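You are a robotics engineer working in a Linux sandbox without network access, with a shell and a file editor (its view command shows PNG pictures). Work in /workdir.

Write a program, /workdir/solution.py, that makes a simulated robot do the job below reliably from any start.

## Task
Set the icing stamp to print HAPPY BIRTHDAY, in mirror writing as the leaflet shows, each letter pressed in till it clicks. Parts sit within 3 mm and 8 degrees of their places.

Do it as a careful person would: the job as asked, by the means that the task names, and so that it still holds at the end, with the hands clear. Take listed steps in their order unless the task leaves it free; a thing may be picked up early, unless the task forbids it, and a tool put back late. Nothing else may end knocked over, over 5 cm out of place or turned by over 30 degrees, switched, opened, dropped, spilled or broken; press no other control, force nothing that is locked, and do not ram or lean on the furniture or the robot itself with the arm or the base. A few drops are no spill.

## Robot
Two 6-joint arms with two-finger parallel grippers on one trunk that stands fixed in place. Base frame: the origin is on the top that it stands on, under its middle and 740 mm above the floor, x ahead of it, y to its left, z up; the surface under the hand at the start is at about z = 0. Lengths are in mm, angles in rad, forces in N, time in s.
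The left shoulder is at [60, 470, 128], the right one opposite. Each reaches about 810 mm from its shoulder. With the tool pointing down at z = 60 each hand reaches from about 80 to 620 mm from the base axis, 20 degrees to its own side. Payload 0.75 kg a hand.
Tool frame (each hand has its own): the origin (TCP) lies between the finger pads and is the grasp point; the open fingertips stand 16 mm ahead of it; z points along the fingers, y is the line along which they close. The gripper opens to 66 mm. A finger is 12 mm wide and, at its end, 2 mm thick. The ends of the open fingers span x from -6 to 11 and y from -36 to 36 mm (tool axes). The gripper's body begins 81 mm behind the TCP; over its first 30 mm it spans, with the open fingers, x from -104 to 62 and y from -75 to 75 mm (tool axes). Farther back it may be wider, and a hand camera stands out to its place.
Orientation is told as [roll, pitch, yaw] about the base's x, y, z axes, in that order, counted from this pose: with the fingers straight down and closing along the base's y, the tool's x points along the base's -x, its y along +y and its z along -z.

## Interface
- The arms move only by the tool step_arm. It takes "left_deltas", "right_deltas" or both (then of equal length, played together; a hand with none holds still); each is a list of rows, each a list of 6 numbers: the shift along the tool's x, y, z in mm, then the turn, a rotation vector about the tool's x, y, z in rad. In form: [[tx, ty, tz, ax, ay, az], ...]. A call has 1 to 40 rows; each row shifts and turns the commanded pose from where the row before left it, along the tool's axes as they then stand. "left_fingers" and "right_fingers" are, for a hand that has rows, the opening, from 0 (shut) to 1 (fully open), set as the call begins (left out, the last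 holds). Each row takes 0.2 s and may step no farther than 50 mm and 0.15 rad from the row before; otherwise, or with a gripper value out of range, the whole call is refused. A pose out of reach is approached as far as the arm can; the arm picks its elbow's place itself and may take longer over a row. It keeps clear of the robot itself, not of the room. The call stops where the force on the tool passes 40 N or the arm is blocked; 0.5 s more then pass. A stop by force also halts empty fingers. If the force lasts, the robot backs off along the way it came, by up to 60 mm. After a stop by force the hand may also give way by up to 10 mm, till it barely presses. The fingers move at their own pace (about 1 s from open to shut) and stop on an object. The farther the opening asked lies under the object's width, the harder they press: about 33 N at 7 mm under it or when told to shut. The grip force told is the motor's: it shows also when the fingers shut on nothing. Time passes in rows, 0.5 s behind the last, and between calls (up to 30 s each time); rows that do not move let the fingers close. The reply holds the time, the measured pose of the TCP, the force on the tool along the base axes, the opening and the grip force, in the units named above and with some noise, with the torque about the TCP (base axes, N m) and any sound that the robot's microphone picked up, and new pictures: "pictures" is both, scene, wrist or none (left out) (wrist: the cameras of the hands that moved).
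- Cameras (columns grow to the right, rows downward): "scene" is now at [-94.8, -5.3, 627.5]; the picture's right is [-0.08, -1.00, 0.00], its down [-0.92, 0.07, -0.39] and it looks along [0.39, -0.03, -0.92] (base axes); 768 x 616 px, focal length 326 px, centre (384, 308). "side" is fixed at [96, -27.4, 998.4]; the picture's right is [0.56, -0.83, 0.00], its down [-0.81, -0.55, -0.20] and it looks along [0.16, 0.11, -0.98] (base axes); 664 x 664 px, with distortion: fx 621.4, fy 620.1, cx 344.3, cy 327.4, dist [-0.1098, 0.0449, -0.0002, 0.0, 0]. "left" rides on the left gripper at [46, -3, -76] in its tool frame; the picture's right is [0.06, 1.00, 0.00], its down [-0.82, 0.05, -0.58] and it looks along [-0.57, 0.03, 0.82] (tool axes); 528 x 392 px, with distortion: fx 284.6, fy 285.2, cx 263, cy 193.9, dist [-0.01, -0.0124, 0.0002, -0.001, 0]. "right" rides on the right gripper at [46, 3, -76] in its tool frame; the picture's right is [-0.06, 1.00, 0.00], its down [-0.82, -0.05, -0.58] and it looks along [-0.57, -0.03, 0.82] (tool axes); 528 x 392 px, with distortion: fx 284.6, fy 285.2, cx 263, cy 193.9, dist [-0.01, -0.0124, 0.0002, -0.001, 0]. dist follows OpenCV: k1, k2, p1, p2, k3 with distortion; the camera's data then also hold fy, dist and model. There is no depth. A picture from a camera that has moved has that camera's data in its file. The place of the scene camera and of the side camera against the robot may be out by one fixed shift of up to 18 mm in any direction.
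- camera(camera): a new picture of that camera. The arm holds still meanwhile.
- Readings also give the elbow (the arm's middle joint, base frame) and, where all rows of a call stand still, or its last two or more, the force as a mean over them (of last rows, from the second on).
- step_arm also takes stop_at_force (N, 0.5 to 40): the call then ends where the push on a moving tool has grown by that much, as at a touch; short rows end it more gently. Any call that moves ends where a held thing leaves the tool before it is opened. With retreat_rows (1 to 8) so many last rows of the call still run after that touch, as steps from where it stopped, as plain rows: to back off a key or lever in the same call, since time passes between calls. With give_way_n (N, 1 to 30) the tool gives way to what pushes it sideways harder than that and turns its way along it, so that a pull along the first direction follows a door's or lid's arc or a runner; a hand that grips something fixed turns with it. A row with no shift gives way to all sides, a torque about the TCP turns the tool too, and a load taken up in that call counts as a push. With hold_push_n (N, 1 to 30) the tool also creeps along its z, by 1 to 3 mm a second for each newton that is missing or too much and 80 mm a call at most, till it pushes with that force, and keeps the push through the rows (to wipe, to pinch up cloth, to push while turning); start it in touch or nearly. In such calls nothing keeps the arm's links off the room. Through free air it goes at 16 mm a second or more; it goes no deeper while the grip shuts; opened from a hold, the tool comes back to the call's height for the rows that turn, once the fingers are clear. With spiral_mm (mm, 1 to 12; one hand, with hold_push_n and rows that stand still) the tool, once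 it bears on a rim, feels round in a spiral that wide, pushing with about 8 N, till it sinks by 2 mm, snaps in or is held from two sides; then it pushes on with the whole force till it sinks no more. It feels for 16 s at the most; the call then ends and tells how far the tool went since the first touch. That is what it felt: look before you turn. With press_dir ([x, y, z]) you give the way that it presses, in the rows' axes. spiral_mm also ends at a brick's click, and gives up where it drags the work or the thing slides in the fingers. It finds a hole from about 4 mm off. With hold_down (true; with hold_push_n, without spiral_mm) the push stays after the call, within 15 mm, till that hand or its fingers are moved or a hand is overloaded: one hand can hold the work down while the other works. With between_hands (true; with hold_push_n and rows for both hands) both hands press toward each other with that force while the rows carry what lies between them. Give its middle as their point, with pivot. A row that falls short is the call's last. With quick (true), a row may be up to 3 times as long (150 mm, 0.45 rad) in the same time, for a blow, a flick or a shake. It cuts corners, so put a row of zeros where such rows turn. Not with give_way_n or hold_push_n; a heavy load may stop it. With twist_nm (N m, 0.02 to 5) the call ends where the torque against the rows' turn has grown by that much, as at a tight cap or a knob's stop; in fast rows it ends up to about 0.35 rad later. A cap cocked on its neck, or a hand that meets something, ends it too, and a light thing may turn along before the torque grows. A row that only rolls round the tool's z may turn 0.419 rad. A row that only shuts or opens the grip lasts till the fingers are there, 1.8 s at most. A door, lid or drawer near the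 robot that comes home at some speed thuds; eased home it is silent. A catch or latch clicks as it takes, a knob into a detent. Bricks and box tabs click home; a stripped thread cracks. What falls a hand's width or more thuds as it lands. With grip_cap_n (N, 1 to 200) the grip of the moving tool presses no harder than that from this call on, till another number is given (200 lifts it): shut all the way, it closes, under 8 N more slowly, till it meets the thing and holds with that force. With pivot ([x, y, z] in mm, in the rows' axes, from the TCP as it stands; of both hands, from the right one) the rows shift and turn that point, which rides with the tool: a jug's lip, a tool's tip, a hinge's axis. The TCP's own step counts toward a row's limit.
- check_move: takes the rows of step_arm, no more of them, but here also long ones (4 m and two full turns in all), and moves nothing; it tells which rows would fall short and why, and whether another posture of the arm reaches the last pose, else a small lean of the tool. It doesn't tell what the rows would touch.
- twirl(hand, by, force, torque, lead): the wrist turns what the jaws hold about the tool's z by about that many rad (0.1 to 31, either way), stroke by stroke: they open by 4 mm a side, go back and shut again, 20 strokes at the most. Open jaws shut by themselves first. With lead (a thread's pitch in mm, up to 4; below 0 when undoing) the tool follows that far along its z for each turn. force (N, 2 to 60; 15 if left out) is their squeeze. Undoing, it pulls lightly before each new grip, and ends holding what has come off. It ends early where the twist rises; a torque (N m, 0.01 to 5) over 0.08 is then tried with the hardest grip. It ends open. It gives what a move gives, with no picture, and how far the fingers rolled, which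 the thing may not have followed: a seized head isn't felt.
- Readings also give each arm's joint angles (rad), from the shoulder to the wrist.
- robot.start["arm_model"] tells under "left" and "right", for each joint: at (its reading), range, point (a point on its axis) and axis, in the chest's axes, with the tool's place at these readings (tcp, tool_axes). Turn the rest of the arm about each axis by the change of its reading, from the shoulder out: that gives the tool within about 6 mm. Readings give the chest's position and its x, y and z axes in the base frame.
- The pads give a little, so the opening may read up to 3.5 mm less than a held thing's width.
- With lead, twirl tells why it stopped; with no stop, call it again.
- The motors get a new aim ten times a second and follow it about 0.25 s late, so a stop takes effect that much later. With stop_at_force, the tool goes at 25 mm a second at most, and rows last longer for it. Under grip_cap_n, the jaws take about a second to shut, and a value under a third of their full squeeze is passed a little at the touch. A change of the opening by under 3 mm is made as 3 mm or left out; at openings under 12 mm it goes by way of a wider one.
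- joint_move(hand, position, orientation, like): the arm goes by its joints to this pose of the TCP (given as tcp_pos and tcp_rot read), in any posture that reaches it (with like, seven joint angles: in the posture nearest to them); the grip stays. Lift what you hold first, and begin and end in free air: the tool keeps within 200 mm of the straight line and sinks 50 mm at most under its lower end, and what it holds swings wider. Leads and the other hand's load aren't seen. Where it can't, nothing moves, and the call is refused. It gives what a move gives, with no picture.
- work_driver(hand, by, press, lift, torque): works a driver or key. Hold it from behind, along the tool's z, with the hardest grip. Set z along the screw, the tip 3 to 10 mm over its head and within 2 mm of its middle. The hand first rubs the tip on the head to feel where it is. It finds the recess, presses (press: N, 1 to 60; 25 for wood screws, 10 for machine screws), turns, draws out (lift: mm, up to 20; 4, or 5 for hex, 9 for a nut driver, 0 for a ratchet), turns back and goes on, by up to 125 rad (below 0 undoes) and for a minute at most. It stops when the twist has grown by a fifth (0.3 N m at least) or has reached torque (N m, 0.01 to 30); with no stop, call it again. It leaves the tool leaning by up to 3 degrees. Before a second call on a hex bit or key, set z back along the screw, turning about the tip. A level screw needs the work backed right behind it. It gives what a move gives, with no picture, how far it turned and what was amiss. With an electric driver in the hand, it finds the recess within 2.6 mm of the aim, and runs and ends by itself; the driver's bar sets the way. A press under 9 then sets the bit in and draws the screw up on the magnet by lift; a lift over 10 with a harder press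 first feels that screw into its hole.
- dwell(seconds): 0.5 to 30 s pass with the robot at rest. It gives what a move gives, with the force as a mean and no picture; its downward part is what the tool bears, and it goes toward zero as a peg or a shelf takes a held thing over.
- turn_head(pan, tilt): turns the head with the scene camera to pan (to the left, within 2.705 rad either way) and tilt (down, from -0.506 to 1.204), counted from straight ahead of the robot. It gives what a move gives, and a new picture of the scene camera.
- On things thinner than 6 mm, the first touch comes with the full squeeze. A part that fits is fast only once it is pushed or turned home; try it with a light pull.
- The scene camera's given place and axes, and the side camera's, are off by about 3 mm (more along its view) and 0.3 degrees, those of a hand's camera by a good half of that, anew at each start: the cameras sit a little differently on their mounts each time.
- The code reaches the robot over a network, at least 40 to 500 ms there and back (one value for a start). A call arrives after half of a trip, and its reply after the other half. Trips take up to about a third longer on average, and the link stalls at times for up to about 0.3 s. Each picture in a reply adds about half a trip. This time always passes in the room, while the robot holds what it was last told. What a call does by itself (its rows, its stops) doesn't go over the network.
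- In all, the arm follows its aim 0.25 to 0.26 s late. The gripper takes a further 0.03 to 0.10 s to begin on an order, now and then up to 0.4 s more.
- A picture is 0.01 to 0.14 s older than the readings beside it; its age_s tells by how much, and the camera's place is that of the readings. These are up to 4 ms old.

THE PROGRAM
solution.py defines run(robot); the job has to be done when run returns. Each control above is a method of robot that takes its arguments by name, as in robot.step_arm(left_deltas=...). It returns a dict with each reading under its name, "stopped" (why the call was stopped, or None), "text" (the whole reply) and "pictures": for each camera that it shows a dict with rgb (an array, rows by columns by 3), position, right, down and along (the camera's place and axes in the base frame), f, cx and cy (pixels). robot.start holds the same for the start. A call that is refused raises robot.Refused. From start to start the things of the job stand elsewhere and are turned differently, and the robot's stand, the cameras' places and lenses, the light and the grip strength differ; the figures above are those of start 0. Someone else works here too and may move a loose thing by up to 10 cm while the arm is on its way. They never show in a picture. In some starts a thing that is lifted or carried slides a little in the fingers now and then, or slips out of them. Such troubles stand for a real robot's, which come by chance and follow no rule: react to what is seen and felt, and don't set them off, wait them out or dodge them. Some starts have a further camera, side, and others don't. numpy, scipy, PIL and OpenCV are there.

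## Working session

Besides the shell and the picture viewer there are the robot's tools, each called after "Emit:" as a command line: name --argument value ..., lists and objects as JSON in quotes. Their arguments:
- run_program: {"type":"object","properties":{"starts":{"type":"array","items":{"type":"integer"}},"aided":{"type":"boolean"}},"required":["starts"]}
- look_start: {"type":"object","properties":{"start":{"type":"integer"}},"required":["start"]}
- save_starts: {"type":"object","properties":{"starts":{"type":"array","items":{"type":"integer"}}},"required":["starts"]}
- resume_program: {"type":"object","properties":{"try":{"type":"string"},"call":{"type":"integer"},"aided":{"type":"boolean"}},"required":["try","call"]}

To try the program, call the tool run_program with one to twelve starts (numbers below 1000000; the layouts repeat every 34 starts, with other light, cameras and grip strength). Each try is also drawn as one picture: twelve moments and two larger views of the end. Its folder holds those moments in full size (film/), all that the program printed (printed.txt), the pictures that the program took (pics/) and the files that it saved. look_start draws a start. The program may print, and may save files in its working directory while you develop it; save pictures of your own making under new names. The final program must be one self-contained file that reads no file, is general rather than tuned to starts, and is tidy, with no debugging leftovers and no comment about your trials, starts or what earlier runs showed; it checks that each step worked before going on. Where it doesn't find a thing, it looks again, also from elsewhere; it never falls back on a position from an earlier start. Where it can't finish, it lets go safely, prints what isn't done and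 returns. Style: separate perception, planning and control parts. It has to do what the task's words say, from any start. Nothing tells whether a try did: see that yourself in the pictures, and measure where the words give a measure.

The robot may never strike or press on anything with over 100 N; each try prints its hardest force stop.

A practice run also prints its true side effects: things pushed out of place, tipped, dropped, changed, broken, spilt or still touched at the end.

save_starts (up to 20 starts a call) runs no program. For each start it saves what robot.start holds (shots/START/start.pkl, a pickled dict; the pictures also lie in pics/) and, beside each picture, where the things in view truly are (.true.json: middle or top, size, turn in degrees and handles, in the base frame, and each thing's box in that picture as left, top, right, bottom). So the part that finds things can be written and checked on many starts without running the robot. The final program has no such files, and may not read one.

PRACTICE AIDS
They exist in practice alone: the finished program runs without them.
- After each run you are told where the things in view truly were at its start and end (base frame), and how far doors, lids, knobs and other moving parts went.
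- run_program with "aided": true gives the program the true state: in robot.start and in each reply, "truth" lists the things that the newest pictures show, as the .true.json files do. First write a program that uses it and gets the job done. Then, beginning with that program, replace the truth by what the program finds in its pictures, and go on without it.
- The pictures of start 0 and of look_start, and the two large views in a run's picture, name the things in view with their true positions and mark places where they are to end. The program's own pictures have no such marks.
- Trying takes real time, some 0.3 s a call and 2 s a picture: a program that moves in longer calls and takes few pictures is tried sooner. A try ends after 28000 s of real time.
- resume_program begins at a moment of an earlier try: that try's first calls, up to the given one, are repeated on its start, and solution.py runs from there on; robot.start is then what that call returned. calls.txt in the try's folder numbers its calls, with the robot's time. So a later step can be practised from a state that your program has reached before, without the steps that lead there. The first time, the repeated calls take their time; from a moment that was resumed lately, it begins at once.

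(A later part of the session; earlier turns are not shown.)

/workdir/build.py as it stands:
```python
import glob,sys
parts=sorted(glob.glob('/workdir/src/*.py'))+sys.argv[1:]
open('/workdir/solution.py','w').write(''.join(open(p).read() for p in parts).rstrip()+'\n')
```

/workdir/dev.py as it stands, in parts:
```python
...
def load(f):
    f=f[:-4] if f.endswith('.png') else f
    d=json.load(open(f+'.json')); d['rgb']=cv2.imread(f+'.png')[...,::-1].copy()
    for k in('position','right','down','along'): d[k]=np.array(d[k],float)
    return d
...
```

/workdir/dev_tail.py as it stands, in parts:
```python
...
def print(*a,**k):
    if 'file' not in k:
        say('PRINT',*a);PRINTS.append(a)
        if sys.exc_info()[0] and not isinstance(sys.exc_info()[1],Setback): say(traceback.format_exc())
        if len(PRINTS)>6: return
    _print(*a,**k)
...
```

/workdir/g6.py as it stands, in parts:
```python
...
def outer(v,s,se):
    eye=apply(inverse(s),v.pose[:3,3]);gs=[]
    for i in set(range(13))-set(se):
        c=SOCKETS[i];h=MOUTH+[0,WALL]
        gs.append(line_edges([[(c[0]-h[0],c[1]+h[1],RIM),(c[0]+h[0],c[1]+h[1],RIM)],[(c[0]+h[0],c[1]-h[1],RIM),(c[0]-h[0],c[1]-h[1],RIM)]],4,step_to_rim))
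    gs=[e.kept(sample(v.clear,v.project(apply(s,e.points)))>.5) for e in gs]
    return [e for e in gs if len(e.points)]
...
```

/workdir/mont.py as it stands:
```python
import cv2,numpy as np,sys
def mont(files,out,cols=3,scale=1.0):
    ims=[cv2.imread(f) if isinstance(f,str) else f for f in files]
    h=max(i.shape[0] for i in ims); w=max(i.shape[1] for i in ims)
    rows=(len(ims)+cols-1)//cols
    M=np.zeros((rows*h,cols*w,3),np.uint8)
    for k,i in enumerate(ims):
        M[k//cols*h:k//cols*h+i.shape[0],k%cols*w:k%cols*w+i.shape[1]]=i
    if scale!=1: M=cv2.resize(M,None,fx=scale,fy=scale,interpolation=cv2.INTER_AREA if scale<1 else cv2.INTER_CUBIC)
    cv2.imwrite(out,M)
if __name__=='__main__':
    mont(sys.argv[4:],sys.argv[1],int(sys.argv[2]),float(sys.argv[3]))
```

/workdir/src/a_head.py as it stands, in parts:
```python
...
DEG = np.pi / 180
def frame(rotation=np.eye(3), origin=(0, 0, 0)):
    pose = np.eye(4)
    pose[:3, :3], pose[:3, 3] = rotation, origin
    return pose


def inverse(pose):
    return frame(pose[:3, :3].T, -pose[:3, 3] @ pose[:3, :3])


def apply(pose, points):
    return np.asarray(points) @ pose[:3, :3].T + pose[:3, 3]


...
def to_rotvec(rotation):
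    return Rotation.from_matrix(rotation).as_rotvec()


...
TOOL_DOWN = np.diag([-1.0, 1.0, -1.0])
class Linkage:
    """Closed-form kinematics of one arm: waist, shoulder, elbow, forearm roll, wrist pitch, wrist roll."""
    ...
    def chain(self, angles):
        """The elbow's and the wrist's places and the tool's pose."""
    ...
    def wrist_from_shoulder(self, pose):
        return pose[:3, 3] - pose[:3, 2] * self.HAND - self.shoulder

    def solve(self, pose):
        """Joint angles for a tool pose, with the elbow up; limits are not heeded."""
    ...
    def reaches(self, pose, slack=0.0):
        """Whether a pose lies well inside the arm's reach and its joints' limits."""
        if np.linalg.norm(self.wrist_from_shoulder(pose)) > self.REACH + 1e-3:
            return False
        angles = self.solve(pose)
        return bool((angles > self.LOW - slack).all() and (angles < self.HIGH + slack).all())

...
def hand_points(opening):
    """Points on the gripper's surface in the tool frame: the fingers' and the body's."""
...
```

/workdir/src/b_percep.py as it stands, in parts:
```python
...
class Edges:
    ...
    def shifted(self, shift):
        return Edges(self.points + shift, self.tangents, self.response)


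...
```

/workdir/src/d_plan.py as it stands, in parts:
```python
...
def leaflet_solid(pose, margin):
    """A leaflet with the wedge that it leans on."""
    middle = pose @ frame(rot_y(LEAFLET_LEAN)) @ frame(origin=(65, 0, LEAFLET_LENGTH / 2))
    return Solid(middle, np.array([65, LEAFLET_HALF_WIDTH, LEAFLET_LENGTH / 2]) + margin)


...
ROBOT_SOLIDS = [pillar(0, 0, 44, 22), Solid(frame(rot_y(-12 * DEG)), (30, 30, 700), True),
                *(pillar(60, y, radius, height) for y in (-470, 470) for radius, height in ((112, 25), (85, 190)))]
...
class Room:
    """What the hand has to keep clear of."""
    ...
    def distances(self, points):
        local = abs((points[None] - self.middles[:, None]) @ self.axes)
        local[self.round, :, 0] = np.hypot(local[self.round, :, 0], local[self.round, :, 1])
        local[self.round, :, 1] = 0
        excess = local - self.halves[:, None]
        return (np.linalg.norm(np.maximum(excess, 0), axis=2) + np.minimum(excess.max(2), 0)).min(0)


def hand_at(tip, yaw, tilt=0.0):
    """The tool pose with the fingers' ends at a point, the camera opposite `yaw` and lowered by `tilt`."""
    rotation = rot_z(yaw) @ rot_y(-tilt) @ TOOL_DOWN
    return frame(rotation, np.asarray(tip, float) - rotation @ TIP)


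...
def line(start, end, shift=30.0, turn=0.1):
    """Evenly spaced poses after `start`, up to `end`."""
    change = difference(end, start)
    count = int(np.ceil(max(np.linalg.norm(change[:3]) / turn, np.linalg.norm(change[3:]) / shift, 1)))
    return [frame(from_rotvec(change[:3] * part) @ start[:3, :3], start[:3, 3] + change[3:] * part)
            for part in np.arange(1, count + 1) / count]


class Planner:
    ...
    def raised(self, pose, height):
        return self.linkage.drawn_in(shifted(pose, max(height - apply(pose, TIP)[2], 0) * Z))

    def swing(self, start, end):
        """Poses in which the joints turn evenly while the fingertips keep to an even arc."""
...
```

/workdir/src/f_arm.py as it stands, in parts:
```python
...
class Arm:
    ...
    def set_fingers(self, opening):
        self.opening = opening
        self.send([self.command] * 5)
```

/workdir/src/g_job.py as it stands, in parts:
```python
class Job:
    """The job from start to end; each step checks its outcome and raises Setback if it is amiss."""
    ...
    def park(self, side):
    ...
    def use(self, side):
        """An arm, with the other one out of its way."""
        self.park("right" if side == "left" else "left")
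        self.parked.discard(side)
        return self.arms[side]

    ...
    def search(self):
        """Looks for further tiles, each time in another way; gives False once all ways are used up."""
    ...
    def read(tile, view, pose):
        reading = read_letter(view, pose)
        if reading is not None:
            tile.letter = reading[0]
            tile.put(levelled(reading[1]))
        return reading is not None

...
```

```bash
cd /workdir && ls runs/013_start1 runs/013_start1/film && grep -n "" runs/013_start1/trace.txt | sed -n '/\[4[3-9][0-9]\]/,$p' | head -80 | cut -c1-260
```

```text
runs/013_start1:
calls.txt
film
film.png
log.pkl
pics
printed.txt
solution.py
trace.txt

runs/013_start1/film:
00_0s.png
01_33s.png
02_69s.png
03_103s.png
04_158s.png
05_242s.png
06_336s.png
07_467s.png
08_647s.png
09_763s.png
10_875s.png
11_992s.png
272:[430]      settle (1.5,) 2 [ 0.4  0.   0.3  1.4 -4.5 18.9]
273:[432] PRINT Setback: the fingers shut to 0 mm.
274:[434] spots 12 [[219, -158], [145, -85], [376, -66]] [448.9 154.3] [ 450.8 -458. ] stamp [265.8 203.2]
275:[436]    inspect rest (47, 49) [1.5 1.  8.9]
276:[436]    evidence [-28.1  -9.2  -4.2 -11.2]
277:[436] move [77.8  2.6] None ('left', 12.9, 's', array([118.,   0.]))
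278:[438]    take tile (41, 49) [ 0.1 -0.7 -1.8  0.4 -0.2  0.3]
279:[440]      settle (1.5,) 2 [ 0.2 -0.4  0.5  0.6  0.4 -0.6]
280:[442]      settle (1.5,) 2 [ 0.7 -0.4 -0.8 -2.5  2.4 -4.5]
281:[444] PRINT Setback: the fingers shut to 15 mm.
282:[446] spots 12 [[219, -158], [145, -85], [376, -66]] [448.9 154.3] [ 450.8 -458. ] stamp [265.8 203.2]
283:[448]    inspect rest (46, 49) [ 0.1 -0.1  8.7]
284:[448]    evidence [ 46.3 -15.1  -5.7  -8.1]
285:[448] move [376.6 -66.1] None ('left', 16.8, 's', array([388., 126.]))
286:[450]    take tile (48, 53) [-0.9 -0.3  1.  -1.   0.9  0.2]
287:[456]      settle (1.5,) 6 [ 0.1  0.2 -0.7 -0.1 -1.5  2.6]
288:[458]      settle (1.5,) 2 [-0.2  0.2  0.8  2.6  0.1  0.6]
289:[463]      settle (2.0,) 2 [ -0.7   4.3   0.  -37.8  17.6 -12.2]
290:[464]    reply stopped in row 7 (left hand): the force on the tool passed its limit at 40 N (the readings are from after the stop); the commanded pose is now the measured one ['stops so far: 1, the hardest at 40 N']
291:[464] PRINT Setback: the left arm was stopped: stopped in row 7 (left hand): the force on the tool passed its limit at 40 N (the readings are from after the stop); the commanded pose is now the measured one.
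292:[465]    reply stopped in row 3 (left hand): the force on the tool passed its limit at 46 N (the readings are from after the stop); the commanded pose is now the measured one ['stops so far: 2, the hardest at 46 N']
293:[465] PRINT Setback: the left arm was stopped: stopped in row 3 (left hand): the force on the tool passed its limit at 46 N (the readings are from after the stop); the commanded pose is now the measured one.
294:[466]    reply stopped in row 3 (left hand): the force on the tool passed its limit at 47 N (the readings are from after the stop); the commanded pose is now the measured one ['stops so far: 3, the hardest at 47 N']
295:[466] PRINT Setback: the left arm was stopped: stopped in row 3 (left hand): the force on the tool passed its limit at 47 N (the readings are from after the stop); the commanded pose is now the measured one.
296:[467]    reply stopped in row 3 (left hand): the force on the tool passed its limit at 46 N (the readings are from after the stop); the commanded pose is now the measured one ['stops so far: 4, the hardest at 47 N']
297:[467] PRINT Setback: the left arm was stopped: stopped in row 3 (left hand): the force on the tool passed its limit at 46 N (the readings are from after the stop); the commanded pose is now the measured one.
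298:[468]    reply stopped in row 3 (left hand): the force on the tool passed its limit at 59 N (the readings are from after the stop); the commanded pose is now the measured one ['stops so far: 5, the hardest at 59 N']
299:[468] PRINT Setback: the left arm was stopped: stopped in row 3 (left hand): the force on the tool passed its limit at 59 N (the readings are from after the stop); the commanded pose is now the measured one.
300:[469]    reply stopped in row 3 (left hand): the force on the tool passed its limit at 46 N (the readings are from after the stop); the commanded pose is now the measured one ['stops so far: 6, the hardest at 59 N']
301:[469] PRINT Setback: the left arm was stopped: stopped in row 3 (left hand): the force on the tool passed its limit at 46 N (the readings are from after the stop); the commanded pose is now the measured one.
302:[470]    reply stopped in row 3 (left hand): the force on the tool passed its limit at 58 N (the readings are from after the stop); the commanded pose is now the measured one ['stops so far: 7, the hardest at 59 N']
303:[470] PRINT Setback: the left arm was stopped: stopped in row 3 (left hand): the force on the tool passed its limit at 58 N (the readings are from after the stop); the commanded pose is now the measured one.
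304:[471]    reply stopped in row 3 (left hand): the force on the tool passed its limit at 52 N (the readings are from after the stop); the commanded pose is now the measured one ['stops so far: 8, the hardest at 59 N']
305:[471] PRINT Setback: the left arm was stopped: stopped in row 3 (left hand): the force on the tool passed its limit at 52 N (the readings are from after the stop); the commanded pose is now the measured one.
306:[472]    reply None ['stops so far: 8, the hardest at 59 N']
307:[473]    reply stopped in row 3 (left hand): the force on the tool passed its limit at 59 N (the readings are from after the stop); the commanded pose is now the measured one ['stops so far: 9, the hardest at 59 N']
308:[473] PRINT Setback: the left arm was stopped: stopped in row 3 (left hand): the force on the tool passed its limit at 59 N (the readings are from after the stop); the commanded pose is now the measured one.
309:[474]    reply stopped in row 3 (left hand): the force on the tool passed its limit at 54 N (the readings are from after the stop); the commanded pose is now the measured one ['stops so far: 10, the hardest at 59 N']
310:[474] PRINT Setback: the left arm was stopped: stopped in row 3 (left hand): the force on the tool passed its limit at 54 N (the readings are from after the stop); the commanded pose is now the measured one.
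311:[474] PRINT Not done: letter 5, Y, is not set.
312:[474] PRINT Not done: letter 6, B, is not set.
313:[474] PRINT Not done: letter 7, I, is not set.
314:[474] PRINT Not done: letter 8, R, is not set.
315:[474] PRINT Not done: letter 9, T, is not set.
316:[474] PRINT Not done: letter 10, H, is not set.
317:[474] PRINT Not done: letter 11, D, is not set.
318:[474] PRINT Not done: letter 12, A, is not set.
319:[474] PRINT Not done: letter 13, Y, is not set.
```

```bash
cd /workdir && sed -n '450,470p' runs/013_start1/calls.txt | cut -c1-400
```

```text
450 956.0 s step_arm
451 958.3 s step_arm
452 959.5 s step_arm
453 960.6 s step_arm
454 961.6 s step_arm
455 962.6 s step_arm
456 963.5 s step_arm
457 965.1 s step_arm
458 966.1 s step_arm
459 968.1 s step_arm
460 969.1 s step_arm
461 973.5 s step_arm
462 976.5 s step_arm
463 978.6 s step_arm
464 980.5 s step_arm
465 981.5 s step_arm
466 982.6 s step_arm
467 983.7 s step_arm
468 984.9 s step_arm
469 986.0 s step_arm
470 987.1 s step_arm
```

View /workdir/runs/013_start1/film/11_992s.png

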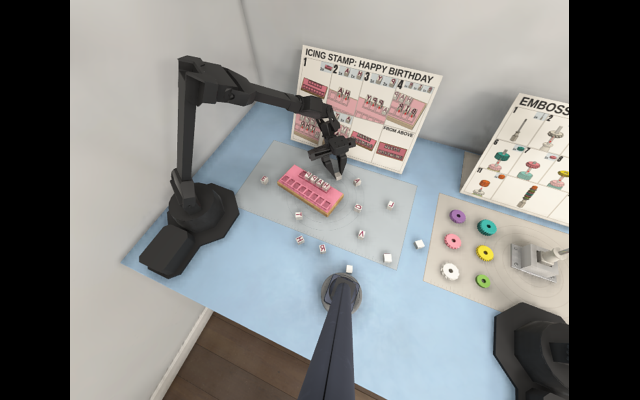

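```bash
cd /workdir && cp solution.py v/solution_013.py && cat > solution.py <<'EOF'
def run(robot):
    print(robot.start['text'])
    r=robot.step_arm(left_deltas=[[0,0,0,0,0,0]]*3,pictures='both')
    print(r['text'])
    print(robot.check_move(left_deltas=[[0,0,-20,0,0,0]]*3)['text'])
EOF
```

```text
(no output)
```

Emit:
resume_program --try "013_start1" --call 461 --aided true

```text
start 1: the program ran to its end; ended at 975 s after 2 calls; force stops 0; side effects: stamp tile13 is still touched; picture: runs/014_start1/film.png
truly, at the start (base frame, mm): icing stamp middle [263.0, 199.0, 17.0], turned -104.0 degrees; h-letter tile middle [113.0, 169.0, 8.0], turned 28.0 degrees; a-letter tile middle [380.0, 26.0, 8.0], turned 50.0 degrees; p-letter tile middle [83.0, 84.0, 8.0], turned -10.0 degrees; p-letter tile middle [373.0, 144.0, 8.0], turned -30.0 degrees; y-letter tile middle [214.0, -161.0, 8.0], turned 153.0 degrees; b-letter tile middle [141.0, -86.0, 8.0], turned 19.0 degrees; i-letter tile middle [72.0, -1.0, 8.0], turned 106.0 degrees; r-letter tile middle [16.0, 253.0, 8.0], turned 95.0 degrees; t-letter tile middle [163.0, 224.0, 8.0], turned 168.0 degrees; h-letter tile middle [55.0, 163.0, 8.0], turned 22.0 degrees; d-letter tile middle [236.0, 58.0, 8.0], turned -9.0 degrees; a-letter tile middle [139.0, 322.0, 8.0], turned 18.0 degrees; y-letter tile middle [372.0, -68.0, 8.0], turned -93.0 degrees; leaflet middle [539.0, -460.0, 133.0], turned -90.0 degrees; roller handle middle [285.0, -460.0, 103.0], turned -90.0 degrees
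truly, at the end (base frame, mm): icing stamp middle [263.0, 201.0, 17.0], turned -104.0 degrees; h-letter tile middle [275.0, 150.0, 37.0], turned 77.0 degrees; a-letter tile middle [348.0, 69.0, 11.0], turned -130.0 degrees; p-letter tile middle [291.0, 217.0, 37.0], turned -103.0 degrees; p-letter tile middle [286.0, 195.0, 37.0], turned -104.0 degrees; y-letter tile middle [214.0, -161.0, 8.0], turned 153.0 degrees; b-letter tile middle [141.0, -86.0, 8.0], turned 19.0 degrees; i-letter tile middle [69.0, 1.0, 11.0], turned -75.0 degrees; r-letter tile middle [94.0, 88.0, 11.0], turned -56.0 degrees; t-letter tile middle [163.0, 193.0, 11.0], turned -152.0 degrees; h-letter tile middle [94.0, 157.0, 11.0], turned 52.0 degrees; d-letter tile middle [256.0, 36.0, 11.0], turned 172.0 degrees; a-letter tile middle [281.0, 173.0, 37.0], turned -103.0 degrees; y-letter tile middle [328.0, 121.0, 63.0], turned -58.0 degrees; l-letter tile middle [304.0, -54.0, 11.0], turned -97.0 degrees; leaflet middle [539.0, 150.0, 133.0], turned -90.0 degrees
time: 973.5
left_tcp_pos: [330.2, 126.0, 81.5]
left_tcp_rot: [-0.068, -0.429, -1.494]
left_contact_force: [2.1, -1.5, 3.3]
left_wrist_torque: [0.03, 0.11, -0.02]
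left_width: 18.9
left_grasp_force: 24.7
left_joint angles: [0.752, 0.202, 0.0, 1.881, 0.463, 0.834, -1.033]
left_elbow: [146.9, 389.1, 409.9]
right_tcp_pos: [286.2, -415.0, 342.9]
right_tcp_rot: [0.018, -0.032, 0.209]
right_contact_force: [0.3, 0.1, 0.5]
right_wrist_torque: [0.02, 0.01, 0.03]
right_width: 66.0
right_grasp_force: 0.0
right_joint angles: [0.223, -0.365, 0.0, 1.55, 0.019, 1.925, 0.019]
right_elbow: [9.9, -481.1, 430.1]
left joints allow a turn about the tool's z of: [1.92, -4.014]
chest position: [0.1, 0.0, 128.0]
chest axes: [[1.0, 0.0, 0.0], [0.0, 1.0, 0.0], [0.0, 0.0, 1.0]]
head pan, tilt: [0.398, 1.049]
time: 974.6
left_tcp_pos: [330.0, 126.1, 81.2]
left_tcp_rot: [-0.068, -0.429, -1.494]
left_contact_force: [0.8, -1.0, 3.7]
left_mean force: [1.92, -0.75, 3.6]
left_wrist_torque: [0.05, 0.13, -0.08]
left_width: 18.9
left_grasp_force: 25.1
left_joint angles: [0.754, 0.202, 0.0, 1.881, 0.463, 0.834, -1.033]
left_elbow: [146.9, 389.1, 409.9]
right_tcp_pos: [286.2, -415.1, 342.9]
right_tcp_rot: [0.018, -0.032, 0.209]
right_contact_force: [-0.2, 0.2, 0.4]
right_mean force: [-0.01, 0.07, -0.09]
right_wrist_torque: [0.0, 0.01, 0.01]
right_width: 66.0
right_grasp_force: 0.1
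right_joint angles: [0.223, -0.365, 0.0, 1.55, 0.019, 1.925, 0.019]
right_elbow: [9.9, -481.1, 430.1]
left joints allow a turn about the tool's z of: [1.92, -4.014]
chest position: [0.1, 0.0, 128.0]
chest axes: [[1.0, 0.0, 0.0], [0.0, 1.0, 0.0], [0.0, 0.0, 1.0]]
head pan, tilt: [0.398, 1.049]
every row is in reach
```

```bash
cd /workdir && ls runs/014_start1/pics runs/014_start1/film; cat > q1.py <<'EOF'
exec(open('lib.py').read())
L=Linkage('left')
P=frame(Rotation.from_euler('xyz',[-0.068,-0.429,-1.494]).as_matrix()@TOOL_DOWN,[330.2,126,81.5])
a=L.solve(P);print(a);e,w,t=L.chain(a);print(e,w,P)
leaf=frame(origin=(448.9,154.3,0))
room=Room([leaflet_solid(leaf,0)])
f,b=hand_points(19)
print(room.distances(apply(P,b)).min(),apply(P,b)[room.distances(apply(P,b)).argmin()],b[room.distances(apply(P,b)).argmin()])
print(room.distances(np.array([w,*apply(P,np.outer([-130,-165,-230],Z))])))
EOF
python q1.py; grep -n "spots" runs/013_start1/trace.txt | cut -c1-200 | tail -12
```

```text
runs/014_start1/film:
00_0s.png
01_45s.png
02_69s.png
03_122s.png
04_172s.png
05_258s.png
06_319s.png
07_442s.png
08_549s.png
09_763s.png
10_899s.png
11_975s.png

runs/014_start1/pics:
513_left.json
513_left.png
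513_scene.json
513_scene.png
[-0.75  0.2   1.88 -0.46  0.83  1.03]
[146.69 388.65 409.81] [337.37 209.71 262.77] [[ -0.07   1.    -0.04 330.2 ]
 [  0.91   0.05  -0.42 126.  ]
 [ -0.42  -0.06  -0.91  81.5 ]
 [  0.     0.     0.     1.  ]]
103.95033448450121 [406.16 177.93 133.87] [ 20.  75. -72.]
[227.97 198.48 213.27 240.73]
2:[40] spots 16 [[219, -158], [145, -85], [376, -66], [314, -50], [186, 2], [78, 2], [385, 29], [240, 60], [89, 85], [377, 146], [60, 166], [118, 172], [167, 227], [21, 254], [142, 325], [244, 356]] [
266:[417] spots 12 [[219, -158], [145, -85], [376, -66]] [448.9 154.4] [ 450.8 -458. ] stamp [265.8 203.2]
274:[434] spots 12 [[219, -158], [145, -85], [376, -66]] [448.9 154.3] [ 450.8 -458. ] stamp [265.8 203.2]
282:[446] spots 12 [[219, -158], [145, -85], [376, -66]] [448.9 154.3] [ 450.8 -458. ] stamp [265.8 203.2]
```

View /workdir/runs/014_start1/film.png

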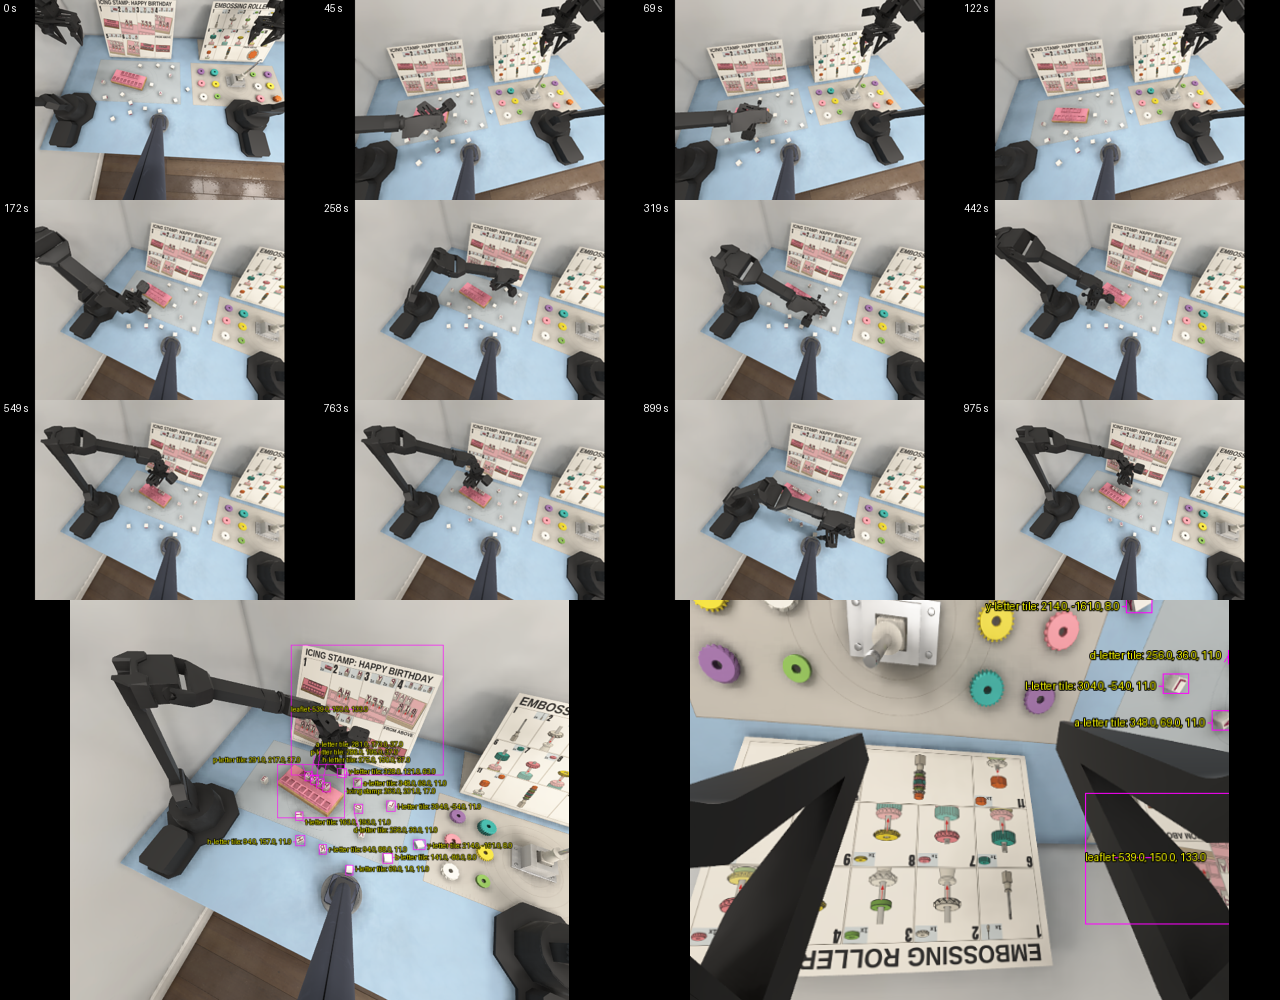

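```bash
cd /workdir && cat > x1.py <<'EOF'

KNOWN=('time','left_','right_','chest','head','truth','left joints allow','right joints allow')
def extra(r): return [l for l in r['text'].split('\n') if l and not l.startswith(KNOWN)]
def rows_of(poses):
    steps=[inverse(a)@b for a,b in zip(poses,poses[1:])]
    return [[float(v) for v in (*s[:3,3],*to_rotvec(s[:3,:3]))] for s in steps]
def run(robot):
    np.set_printoptions(linewidth=200,suppress=True,precision=2)
    job=Job(robot);job.park('right');job.park('left');arm=job.arms['left']
    def send(path,tag):
        arm.send(path+path[-1:]);print(tag,'cmd',arm.command[:3,3],'read',arm.reading[:3,3],arm.angles,extra(arm.reply))
    A=hand_at((300,60,130),-0.9);send(arm.planner.swing(arm.command,A),'A')
    B=shifted(A,[40,-220,0])
    r=robot.check_move(left_deltas=rows_of([arm.command]+line(arm.command,B)));print({k:v for k,v in r.items()})
    print('wrist',np.linalg.norm(arm.linkage.wrist_from_shoulder(B)))
    send(line(arm.command,B),'B')
    send(line(arm.command,A),'A again')
    arm.command=arm.reading
    send(line(arm.command,A),'A again2')
    send(line(arm.command,B)+line(B,A),'B and back')
    arm.command=arm.reading
    C=hand_at((90,10,90),-1.5)
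    send(arm.planner.swing(arm.command,C),'C')
    for D in (hand_at((72,-1,35),-1.5),hand_at((50,20,35),-1.5),hand_at((72,-1,35),0),hand_at((72,-1,35),0,0.5),hand_at((72,-1,10),-1.5),hand_at((72,-1,-20),-1.5)):
        r=robot.check_move(left_deltas=rows_of([arm.command]+line(arm.command,D)));print(D[:3,3],{k:v for k,v in r.items()})
EOF
python build.py x1.py
```

```text
(no output)
```

Emit:
run_program --starts '[1]' --aided true

```text
start 1: the program ran to its end; ended at 21 s after 15 calls; force stops 0; side effects: none; picture: runs/015_start1/film.png
truly, at the start (base frame, mm): icing stamp middle [263.0, 199.0, 17.0], turned -104.0 degrees; h-letter tile middle [113.0, 169.0, 8.0], turned 28.0 degrees; a-letter tile middle [380.0, 26.0, 8.0], turned 50.0 degrees; p-letter tile middle [83.0, 84.0, 8.0], turned -10.0 degrees; p-letter tile middle [373.0, 144.0, 8.0], turned -30.0 degrees; y-letter tile middle [214.0, -161.0, 8.0], turned 153.0 degrees; b-letter tile middle [141.0, -86.0, 8.0], turned 19.0 degrees; i-letter tile middle [72.0, -1.0, 8.0], turned 106.0 degrees; r-letter tile middle [16.0, 253.0, 8.0], turned 95.0 degrees; t-letter tile middle [163.0, 224.0, 8.0], turned 168.0 degrees; h-letter tile middle [55.0, 163.0, 8.0], turned 22.0 degrees; d-letter tile middle [236.0, 58.0, 8.0], turned -9.0 degrees; a-letter tile middle [139.0, 322.0, 8.0], turned 18.0 degrees; y-letter tile middle [372.0, -68.0, 8.0], turned -93.0 degrees; leaflet middle [539.0, -460.0, 133.0], turned -90.0 degrees; roller handle middle [285.0, -460.0, 103.0], turned -90.0 degrees
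truly, at the end (base frame, mm): icing stamp middle [263.0, 199.0, 17.0], turned -104.0 degrees; h-letter tile middle [113.0, 169.0, 8.0], turned 28.0 degrees; a-letter tile middle [380.0, 26.0, 8.0], turned 50.0 degrees; p-letter tile middle [83.0, 84.0, 8.0], turned -10.0 degrees; p-letter tile middle [373.0, 144.0, 8.0], turned -30.0 degrees; y-letter tile middle [214.0, -161.0, 8.0], turned 153.0 degrees; b-letter tile middle [141.0, -86.0, 8.0], turned 19.0 degrees; i-letter tile middle [72.0, -1.0, 8.0], turned 106.0 degrees; r-letter tile middle [16.0, 253.0, 8.0], turned 95.0 degrees; t-letter tile middle [163.0, 224.0, 8.0], turned 168.0 degrees; h-letter tile middle [55.0, 163.0, 8.0], turned 22.0 degrees; d-letter tile middle [236.0, 58.0, 8.0], turned -9.0 degrees; a-letter tile middle [139.0, 322.0, 8.0], turned 18.0 degrees; y-letter tile middle [372.0, -68.0, 8.0], turned -93.0 degrees; v-letter tile middle [177.0, 0.0, 11.0], turned 93.0 degrees; l-letter tile middle [304.0, -54.0, 11.0], turned -97.0 degrees
robot's body; short by 15.0 mm and 0.0 rad; no clear posture reaches the last pose from here)", 'left hand would fall short': "row 2, 3, 4 (row 2: the arm would meet the robot's body; short by 15.0 mm and 0.0 rad; no clear posture reaches the last pose from here)", 'truth': [{'name': 'icing stamp', 'centre': [263.0, 199.0, 17.0], 'size': [204.0, 92.0, 33.0], 'yaw': -104.0, 'tilt': 0, 'foot_top_z': [0.0, 33.0]}, {'name': 'h-letter tile', 'centre': [113.0, 169.0, 8.0], 'size': [16.0, 20.0, 23.0], 'yaw': 28.0, 'tilt': 90, 'foot_top_z': [0.0, 16.0]}, {'name': 'a-letter tile', 'centre': [380.0, 26.0, 8.0], 'size': [16.0, 20.0, 23.0], 'yaw': 50.0, 'tilt': 90, 'foot_top_z': [0.0, 16.0]}, {'name': 'p-letter tile', 'centre': [83.0, 84.0, 8.0], 'size': [16.0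, 20.0, 23.0], 'yaw': -10.0, 'tilt': 90, 'foot_top_z': [0.0, 16.0]}, {'name': 'p-letter tile', 'centre': [373.0, 144.0, 8.0], 'size': [16.0, 20.0, 23.0], 'yaw': -30.0, 'tilt': 90, 'foot_top_z': [0.0, 16.0]}, {'name': 'y-letter tile', 'centre': [214.0, -161.0, 8.0], 'size': [16.0, 20.0, 23.0], 'yaw': 153.0, 'tilt': 90, 'foot_top_z': [0.0, 16.0]}, {'name': 'b-letter tile', 'centre': [141.0, -86.0, 8.0], 'size': [16.0, 20.0, 23.0], 'yaw': 19.0, 'tilt': 90, 'foot_top_z': [0.0, 16.0]}, {'name': 'i-letter tile', 'centre': [72.0, -1.0, 8.0], 'size': [16.0, 20.0, 23.0], 'yaw': 106.0, 'tilt': 90, 'foot_top_z': [0.0, 16.0]}, {'name': 'r-letter tile', 'centre': [16.0, 253.0, 8.0], 'size': [16.0, 20.0, 23.0], 'yaw': 95.0, 'tilt': 90, 'foot_top_z': [0.0, 16.0]}, {'name': 't-letter tile', 'centre': [163.0, 224.0, 8.0], 'size': [16.0, 20.0, 23.0], 'yaw': 168.0, 'tilt': 90, 'foot_top_z': [0.0, 16.0]}, {'name': 'h-letter tile', 'centre': [55.0, 163.0, 8.0], 'size': [16.0, 20.0, 23.0], 'yaw': 22.0, 'tilt': 90, 'foot_top_z': [0.0, 16.0]}, {'name': 'd-letter tile', 'centre': [236.0, 58.0, 8.0], 'size': [16.0, 20.0, 23.0], 'yaw': -9.0, 'tilt': 90, 'foot_top_z': [0.0, 16.0]}, {'name': 'a-letter tile', 'centre': [139.0, 322.0, 8.0], 'size': [16.0, 20.0, 23.0], 'yaw': 18.0, 'tilt': 90, 'foot_top_z': [0.0, 16.0]}, {'name': 'y-letter tile', 'centre': [372.0, -68.0, 8.0], 'size': [16.0, 20.0, 23.0], 'yaw': -93.0, 'tilt': 90, 'foot_top_z': [0.0, 16.0]}, {'name': 'v-letter tile', 'centre': [177.0, 0.0, 11.0], 'size': [16.0, 20.0, 23.0], 'yaw': 93.0, 'tilt': 0, 'foot_top_z': [0.0, 23.0]}, {'name': 'l-letter tile', 'centre': [304.0, -54.0, 11.0], 'size': [16.0, 20.0, 23.0], 'yaw': -97.0, 'tilt': 0, 'foot_top_z': [0.0, 23.0]}], 'pictures': {}}
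```

```bash
cd /workdir && sed "s/'truth': \[.*\]/.../" runs/015_start1/printed.txt | cut -c1-700
```

```text
A cmd [302.49  56.87 146.  ] read [300.9  60.8 146.5] [-1.04  0.43  1.24  0.01  1.48 -0.14] []
{'stopped': None, 'text': 'left hand would fall short: row 4, 5, 6, 7, 8 (row 4: the arm is stretched; short by 24.0 mm and 0.0 rad; no clear posture reaches the last pose from here)', 'left hand would fall short': 'row 4, 5, 6, 7, 8 (row 4: the arm is stretched; short by 24.0 mm and 0.0 rad; no clear posture reaches the last pose from here)', ..., 'pictures': {}}
wrist 726.7002228934905
B cmd [ 342.49 -163.13  146.  ] read [321.4 -29.4 141.6] [-1.09  0.97  0.29  0.01  1.9  -0.19] ['left hand out of reach, approached as far as the arm can: row 4 (row 4: the arm is stretched; short by 23.0 mm and 0.0 rad)']
A again cmd [302.49  56.87 146.  ] read [277.5 187.4 140.4] [-0.92  0.04  1.82  0.    1.29 -0.02] []
A again2 cmd [302.49  56.87 146.  ] read [304.   61.8 148.1] [-1.03  0.42  1.24  0.01  1.48 -0.13] []
B and back cmd [302.49  56.87 146.  ] read [320.9 -29.  149. ] [-1.09  0.97  0.25  0.01  1.92 -0.18] ['left hand out of reach, approached as far as the arm can: row 4 (row 4: the arm is stretched; short by 21.0 mm and 0.0 rad)']
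C cmd [ 90.28   6.01 106.  ] read [ 89.3   1.9 100.6] [-1.51  0.44  1.38  0.01  1.33 -0.03] []
[72.28 -4.99 51.  ] {'stopped': None, 'text': "left hand would fall short: row 2 (row 2: the arm would meet the robot's body; short by 26.0 mm and 0.0 rad; no clear posture reaches the last pose from here)", 'left hand would fall short': "row 2 (row 2: the arm would meet the robot's body; short by 26.0 mm and 0.0 rad; no clear posture reaches the last pose from here)", ..., 'pictures': {}}
[50.28 16.01 51.  ] {'stopped': None, 'text': "left hand would fall short: row 2, 3 (row 2: the arm would meet the robot's body; short by 20.0 mm and 0.0 rad; no clear posture reaches the last pose from here)", 'left hand would fall short': "row 2, 3 (row 2: the arm would meet the robot's body; short by 20.0 mm and 0.0 rad; no clear posture reaches the last pose from here)", ..., 'pictures': {}}
[76. -1. 51.] {'stopped': None, 'text': 'every row is in reach', 'every row is in reach': '', ..., 'pictures': {}}
[67.84 -1.   50.96] {'stopped': None, 'text': "left hand would fall short: row 12, 13, 14, 15, 16 (row 12: the arm would meet the robot's body; short by 4.0 mm and 0.105 rad; no clear posture reaches the last pose from here; it does with the tool turned by [0.0, 0.524, -0.017] rad about the base axes)", 'left hand would fall short': "row 12, 13, 14, 15, 16 (row 12: the arm would meet the robot's body; short by 4.0 mm and 0.105 rad; no clear posture reaches the last pose from here; it does with the tool turned by [0.0, 0.524, -0.017] rad about the base axes)", ..., 'pictures': {}}
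[72.28 -4.99 26.  ] {'stopped': None, 'text': "left hand would fall short: row 2, 3 (row 2: the arm would meet the robot's body; short by 18.0 mm and 0.0 rad; no clear posture reaches the last pose from here)", 'left hand would fall short': "row 2, 3 (row 2: the arm would meet the robot's body; short by 18.0 mm and 0.0 rad; no clear posture reaches the last pose from here)", ..., 'pictures': {}}
[72.28 -4.99 -4.  ] {'stopped': None, 'text': "left hand would fall short: row 2, 3, 4 (row 2: the arm would meet the robot's body; short by 15.0 mm and 0.0 rad; no clear posture reaches the last pose from here)", 'left hand would fall short': "row 2, 3, 4 (row 2: the arm would meet the robot's body; short by 15.0 mm and 0.0 rad; no clear posture reaches the last pose from here)", ..., 'pictures': {}}
```

```bash
cd /workdir && python - <<'EOF'
import pickle
s=pickle.load(open('shots/1/start.pkl','rb'))
for side in('left','right'):
    m=s['arm_model'][side]
    print(side,type(m),m if not isinstance(m,dict) else list(m.keys()))
    print(str(m)[:1800])
EOF
cat > x2.py <<'EOF'

import re,pickle
def rows_of(poses):
    steps=[inverse(a)@b for a,b in zip(poses,poses[1:])]
    return [[float(v) for v in (*s[:3,3],*to_rotvec(s[:3,:3]))] for s in steps]
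def run(robot):
    job=Job(robot);job.park('right');job.park('left')
    rng=np.random.default_rng(0);out=[]
    def first_short(side,path):
        arm=job.arms[side]
        try: t=robot.check_move(**{side+'_deltas':rows_of([arm.command]+path)})['text']
        except robot.Refused as e: return None,str(e)
        m=re.search(r'\(row (\d+): ([^;]*)',t)
        return (int(m[1])-1,m[2]) if m else (None,t)
    for opening in (34,66):
      for side in('left','right'): job.arms[side].set_fingers(opening)
      n=0
      while n<(420 if opening==34 else 120):
        side='left' if rng.random()<.8 else 'right';arm=job.arms[side];L=arm.linkage;sg=1 if side=='left' else -1
        what='mast' if rng.random()<.55 or side=='right' else 'base'
        c=np.array([0,0.]) if what=='mast' else L.shoulder[:2]
        az=sg*rng.uniform(-50,120)*DEG if what=='mast' else -sg*rng.uniform(-40,125)*DEG
        z=rng.choice([8,8,8,20,40,70,110]);yaw=rng.uniform(-np.pi,np.pi);tilt=rng.uniform(-48,48)*DEG
        r0,r1=(230,30) if what=='mast' else (290,90)
        P=lambda r:hand_at((*(c+r*np.array([np.cos(az),np.sin(az)])),z),yaw,tilt)
        if not L.reaches(P(r0)) or not L.reaches(P(r1+60),.05): continue
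        high=arm.planner.raised(P(r0),200)
        sw=arm.planner.swing(arm.command,high);sw=[sw[i] for i in np.linspace(0,len(sw)-1,9).round().astype(int)[1:]]+[P(r0)]
        rs=np.linspace(r0,r1,31)[1:]
        k,why=first_short(side,sw+[P(r) for r in rs]);n+=1
        if k is None or k<len(sw): out.append(dict(side=side,what=what,opening=opening,pose=P(r1) if k is None else sw[k],why=why,ok=k is None,early=k is not None));continue
        k-=len(sw);a=rs[k]+6.67;fine=np.linspace(a,rs[k],14)
        k2,why2=first_short(side,sw+[P(r) for r in fine])
        r=fine[max(k2-len(sw),0)] if k2 is not None else rs[k]
        out.append(dict(side=side,what=what,opening=opening,pose=P(r),why=why,ok=False,early=False,r=r,az=az,z=z,yaw=yaw,tilt=tilt))
    pickle.dump(out,open('probe.pkl','wb'));print(len(out))
EOF
python build.py x2.py
```

```text
left <class 'dict'> ['at', 'range', 'point', 'axis', 'slides', 'tcp', 'tool_axes']
{'at': [0.49567, -0.3845, 0.0, 1.76051, -0.00017, 1.78408, 0.49183], 'range': [[-3.05433, 3.05433], [-1.81514, 1.22173], [0.0, 0.0], [0.03491, 3.10669], [-3.05433, 3.05433], [-1.8326, 2.19911], [-3.05433, 3.05433]], 'point': [[60.0, 470.0, -48.0], [60.0, 470.0, 0.0], [60.0, 470.0, 0.0], [9.6, 497.3, 300.5], [182.2, 403.9, 339.2], [268.5, 357.3, 358.5], [266.8, 358.2, 253.8]], 'axis': [[0.0, 0.0, -1.0], [0.4756, 0.8797, 0.0], [0.0, 0.0, 0.0], [0.4756, 0.8797, 0.0], [-0.863, 0.4666, -0.1936], [0.4756, 0.8797, 0.0002], [0.0161, -0.009, 0.9998]], 'slides': [False, False, False, False, False, False, False], 'tcp': [265.3, 359.1, 158.8], 'tool_axes': [[-0.9999, 0.0028, 0.0154], [0.003, 1.0, 0.0089], [-0.0153, 0.009, -0.9998]]}
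right <class 'dict'> ['at', 'range', 'point', 'axis', 'slides', 'tcp', 'tool_axes']
{'at': [0.00175, -0.06423, 0.0, 1.73416, -0.00192, 1.49261, -0.00454], 'range': [[-3.05433, 3.05433], [-1.81514, 1.22173], [0.0, 0.0], [0.03491, 3.10669], [-3.05433, 3.05433], [-1.8326, 2.19911], [-3.05433, 3.05433]], 'point': [[60.0, -470.0, -48.0], [60.0, -470.0, 0.0], [60.0, -470.0, 0.0], [100.2, -469.9, 303.2], [299.2, -469.6, 283.5], [398.7, -469.4, 273.6], [396.5, -469.6, 168.9]], 'axis': [[0.0, 0.0, 1.0], [-0.0018, 1.0, 0.0], [0.0, 0.0, 0.0], [-0.0018, 1.0, 0.0], [0.9951, 0.0018, -0.0989], [-0.0019, 1.0, -0.0019], [-0.0208, -0.0019, -0.9998]], 'slides': [False, False, False, False, False, False, False], 'tcp': [394.6, -469.8, 73.9], 'tool_axes': [[-0.9998, -0.0057, 0.02], [-0.0058, 1.0, -0.0018], [-0.02, -0.0019, -0.9998]]}
```

Emit:
run_program --starts '[1]' --aided true

```text
start 1: the program ran to its end; ended at 86 s after 1039 calls; force stops 0; side effects: none; picture: runs/016_start1/film.png
truly, at the start (base frame, mm): icing stamp middle [263.0, 199.0, 17.0], turned -104.0 degrees; h-letter tile middle [113.0, 169.0, 8.0], turned 28.0 degrees; a-letter tile middle [380.0, 26.0, 8.0], turned 50.0 degrees; p-letter tile middle [83.0, 84.0, 8.0], turned -10.0 degrees; p-letter tile middle [373.0, 144.0, 8.0], turned -30.0 degrees; y-letter tile middle [214.0, -161.0, 8.0], turned 153.0 degrees; b-letter tile middle [141.0, -86.0, 8.0], turned 19.0 degrees; i-letter tile middle [72.0, -1.0, 8.0], turned 106.0 degrees; r-letter tile middle [16.0, 253.0, 8.0], turned 95.0 degrees; t-letter tile middle [163.0, 224.0, 8.0], turned 168.0 degrees; h-letter tile middle [55.0, 163.0, 8.0], turned 22.0 degrees; d-letter tile middle [236.0, 58.0, 8.0], turned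 -9.0 degrees; a-letter tile middle [139.0, 322.0, 8.0], turned 18.0 degrees; y-letter tile middle [372.0, -68.0, 8.0], turned -93.0 degrees; leaflet middle [539.0, -460.0, 133.0], turned -90.0 degrees; roller handle middle [285.0, -460.0, 103.0], turned -90.0 degrees
truly, at the end (base frame, mm): icing stamp middle [263.0, 199.0, 17.0], turned -104.0 degrees; h-letter tile middle [113.0, 169.0, 8.0], turned 28.0 degrees; a-letter tile middle [380.0, 26.0, 8.0], turned 50.0 degrees; p-letter tile middle [83.0, 84.0, 8.0], turned -10.0 degrees; p-letter tile middle [373.0, 144.0, 8.0], turned -30.0 degrees; y-letter tile middle [214.0, -161.0, 8.0], turned 153.0 degrees; b-letter tile middle [141.0, -86.0, 8.0], turned 19.0 degrees; i-letter tile middle [72.0, -1.0, 8.0], turned 106.0 degrees; r-letter tile middle [16.0, 253.0, 8.0], turned 95.0 degrees; t-letter tile middle [163.0, 224.0, 8.0], turned 168.0 degrees; h-letter tile middle [55.0, 163.0, 8.0], turned 22.0 degrees; d-letter tile middle [236.0, 58.0, 8.0], turned -9.0 degrees; a-letter tile middle [139.0, 322.0, 8.0], turned 18.0 degrees; y-letter tile middle [372.0, -68.0, 8.0], turned -93.0 degrees; roller handle middle [285.0, -460.0, 103.0], turned -90.0 degrees; fluted ring middle [342.0, -334.0, 10.0], turned -122.0 degrees
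540
```

```bash
cd /workdir && cat > q2.py <<'EOF'
exec(open('lib.py').read())
from collections import Counter
out=pickle.load(open('runs/016_start1/probe.pkl','rb'))
print(Counter((o['what'],o['ok'],o['early'],o['why'][:50]) for o in out))
rows=[]
for o in out:
    if o['ok'] or o['early'] or 'meet' not in o['why']: continue
    L=Linkage(o['side']);P=o['pose'];f,b=hand_points(o['opening']);a=L.solve(P);e,w,_=L.chain(a)
    links=np.array([*np.linspace(e,w,6),*apply(P,np.outer([-130,-165,-230],Z))])
    best=[]
    for name,pts,rad in(('fing',apply(P,f),0),('rail',apply(P,b[:52]),0),('cam',apply(P,b[52:70]),0),('brack',apply(P,b[70:]),0),('link',links,0)):
        for i,s in enumerate(ROBOT_SOLIDS):
            d=Room([s]).distances(pts);best.append((d.min()-(35 if name=='link' else 0),name,i,int(d.argmin())))
    best.sort();rows.append((o['what'],o['opening'],best[0],best[1],o))
for key in sorted(set((r[0],r[1],r[2][1],r[2][2]) for r in rows)):
    d=np.array([r[2][0] for r in rows if (r[0],r[1],r[2][1],r[2][2])==key]);print(key,len(d),np.percentile(d,[0,10,50,90,100]))
EOF
python q2.py
```

```text
Counter({('mast', False, False, "the arm would meet the robot's body"): 304, ('base', False, False, "the arm would meet the robot's body"): 186, ('base', True, False, 'every row is in reach'): 20, ('mast', True, False, 'every row is in reach'): 14, ('mast', False, True, "the arm would meet the robot's body"): 6, ('mast', False, True, 'joint 5 at its end (1 is at the shoulder)'): 5, ('mast', False, False, 'joint 6 at its end (1 is at the shoulder)'): 3, ('base', False, True, "the arm would meet the robot's body"): 2})
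('base', 34, 'brack', 5) 18 [-38.81 -32.6  -13.64  12.69  24.27]
('base', 34, 'cam', 5) 16 [-33.68 -27.24  -2.67  13.56  17.71]
('base', 34, 'fing', 4) 22 [-15.02 -13.5   -0.83  11.54  14.2 ]
('base', 34, 'fing', 5) 7 [-39.95 -37.77 -30.78  22.61  26.98]
('base', 34, 'rail', 5) 76 [-39.75 -23.62  -6.72  17.06  28.86]
('base', 66, 'brack', 5) 4 [-35.54 -33.68 -28.55 -19.12 -15.42]
('base', 66, 'cam', 5) 3 [-18.16 -15.55  -5.08  15.28  20.37]
('base', 66, 'fing', 4) 12 [-11.34  -5.67   5.06  13.47  15.29]
('base', 66, 'fing', 5) 6 [-47.47 -44.43 -40.14  -9.6   16.52]
('base', 66, 'link', 5) 2 [1.88 2.44 4.68 6.92 7.48]
('base', 66, 'rail', 5) 20 [-38.03 -28.3    7.81  17.88  22.01]
('mast', 34, 'brack', 0) 5 [ 5.61  6.31  8.85 17.52 22.34]
('mast', 34, 'brack', 1) 49 [-28.54 -16.87  -7.39   3.4   18.83]
('mast', 34, 'cam', 1) 10 [-8.16 -4.91  5.78 11.04 12.08]
('mast', 34, 'fing', 0) 30 [-4.94 -0.75  8.65 18.71 21.44]
('mast', 34, 'fing', 1) 30 [-17.18 -13.94   3.58  14.71  18.8 ]
('mast', 34, 'link', 1) 17 [-41.08 -27.37  -6.83   3.46   7.94]
('mast', 34, 'rail', 1) 101 [-23.27 -11.59  -2.18  10.94  16.4 ]
('mast', 66, 'brack', 1) 9 [-20.91 -18.35  -4.8   17.29  18.08]
('mast', 66, 'cam', 1) 5 [-11.67 -11.56  -5.52  11.91  14.76]
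('mast', 66, 'fing', 0) 17 [-2.92  0.76  9.56 13.76 20.45]
('mast', 66, 'fing', 1) 7 [-4.86 -4.19  9.25 15.69 17.86]
('mast', 66, 'link', 1) 7 [-23.71 -22.31 -12.4    3.14   9.91]
('mast', 66, 'rail', 1) 17 [-10.19  -7.13   3.18  14.21  15.37]
```

```bash
cd /workdir && cat > q3.py <<'EOF'
exec(open('lib.py').read())
import matplotlib; matplotlib.use('Agg'); import matplotlib.pyplot as plt
out=[o for o in pickle.load(open('runs/016_start1/probe.pkl','rb')) if not(o['ok'] or o['early'] or 'meet' not in o['why'])]
fig,ax=plt.subplots(1,3,figsize=(17,8))
# all hand points of boundary poses: the keep-out is the hole that they leave
for o in out:
    f,b=hand_points(o['opening']);P=o['pose']
    for pts,c in((f,'r'),(b[:52],'b'),(b[52:70],'g'),(b[70:],'k')):
        p=apply(P,pts)
        if o['what']=='base': ax[0].plot(np.hypot(p[:,0]-60,p[:,1]-470),p[:,2],c+'.',ms=1)
        else:
            k=abs(p[:,1])<14;ax[1].plot(p[k,0],p[k,2],c+'.',ms=2)
            k=abs(p[:,0]+p[:,2]*np.tan(12*DEG))<14;ax[2].plot(p[k,1],p[k,2],c+'.',ms=2)
ax[0].set_xlim(0,200);ax[1].set_xlim(-120,100);ax[2].set_xlim(-110,110)
for a in ax: a.set_ylim(0,300);a.grid();a.set_aspect('equal')
plt.tight_layout();plt.savefig('v/a.png',dpi=75)
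EOF
rm -f v/a.png; python q3.py
```

```text
Traceback (most recent call last):
  File "/workdir/q3.py", line 2, in <module>
    import matplotlib; matplotlib.use('Agg'); import matplotlib.pyplot as plt
    ^^^^^^^^^^^^^^^^^
ModuleNotFoundError: No module named 'matplotlib'
```

```bash
cd /workdir && cat > q3.py <<'EOF'
exec(open('lib.py').read())
out=[o for o in pickle.load(open('runs/016_start1/probe.pkl','rb')) if not(o['ok'] or o['early'] or 'meet' not in o['why'])]
S=2;ims=[np.full((300*S,220*S,3),255,np.uint8) for _ in range(3)];x0=[0,-120,-110]
def plot(i,u,v,c):
    for a,b in zip(u,v): cv2.circle(ims[i],(int((a-x0[i])*S),int((300-b)*S)),1,c,-1)
for i in range(3):
    for g in range(-120,301,20):
        cv2.line(ims[i],((g-x0[i])*S,0),((g-x0[i])*S,600),(220,)*3);cv2.line(ims[i],(0,(300-g)*S),(440,(300-g)*S),(220,)*3)
        cv2.putText(ims[i],str(g),((g-x0[i])*S,10),0,.3,(0,0,0));cv2.putText(ims[i],str(g),(0,(300-g)*S),0,.3,(0,0,0))
for o in out:
    f,b=hand_points(o['opening']);P=o['pose']
    for pts,c in((f,(0,0,255)),(b[:52],(255,0,0)),(b[52:70],(0,160,0)),(b[70:],(0,0,0))):
        p=apply(P,pts)
        if o['what']=='base': plot(0,np.hypot(p[:,0]-60,p[:,1]-470),p[:,2],c)
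        else:
            k=abs(p[:,1])<14;plot(1,p[k,0],p[k,2],c)
            k=abs(p[:,0]+p[:,2]*np.tan(12*DEG))<14;plot(2,p[k,1],p[k,2],c)
cv2.imwrite('v/a.png',np.hstack(ims))
EOF
rm -f v/a.png; python q3.py
```

```text
(no output)
```

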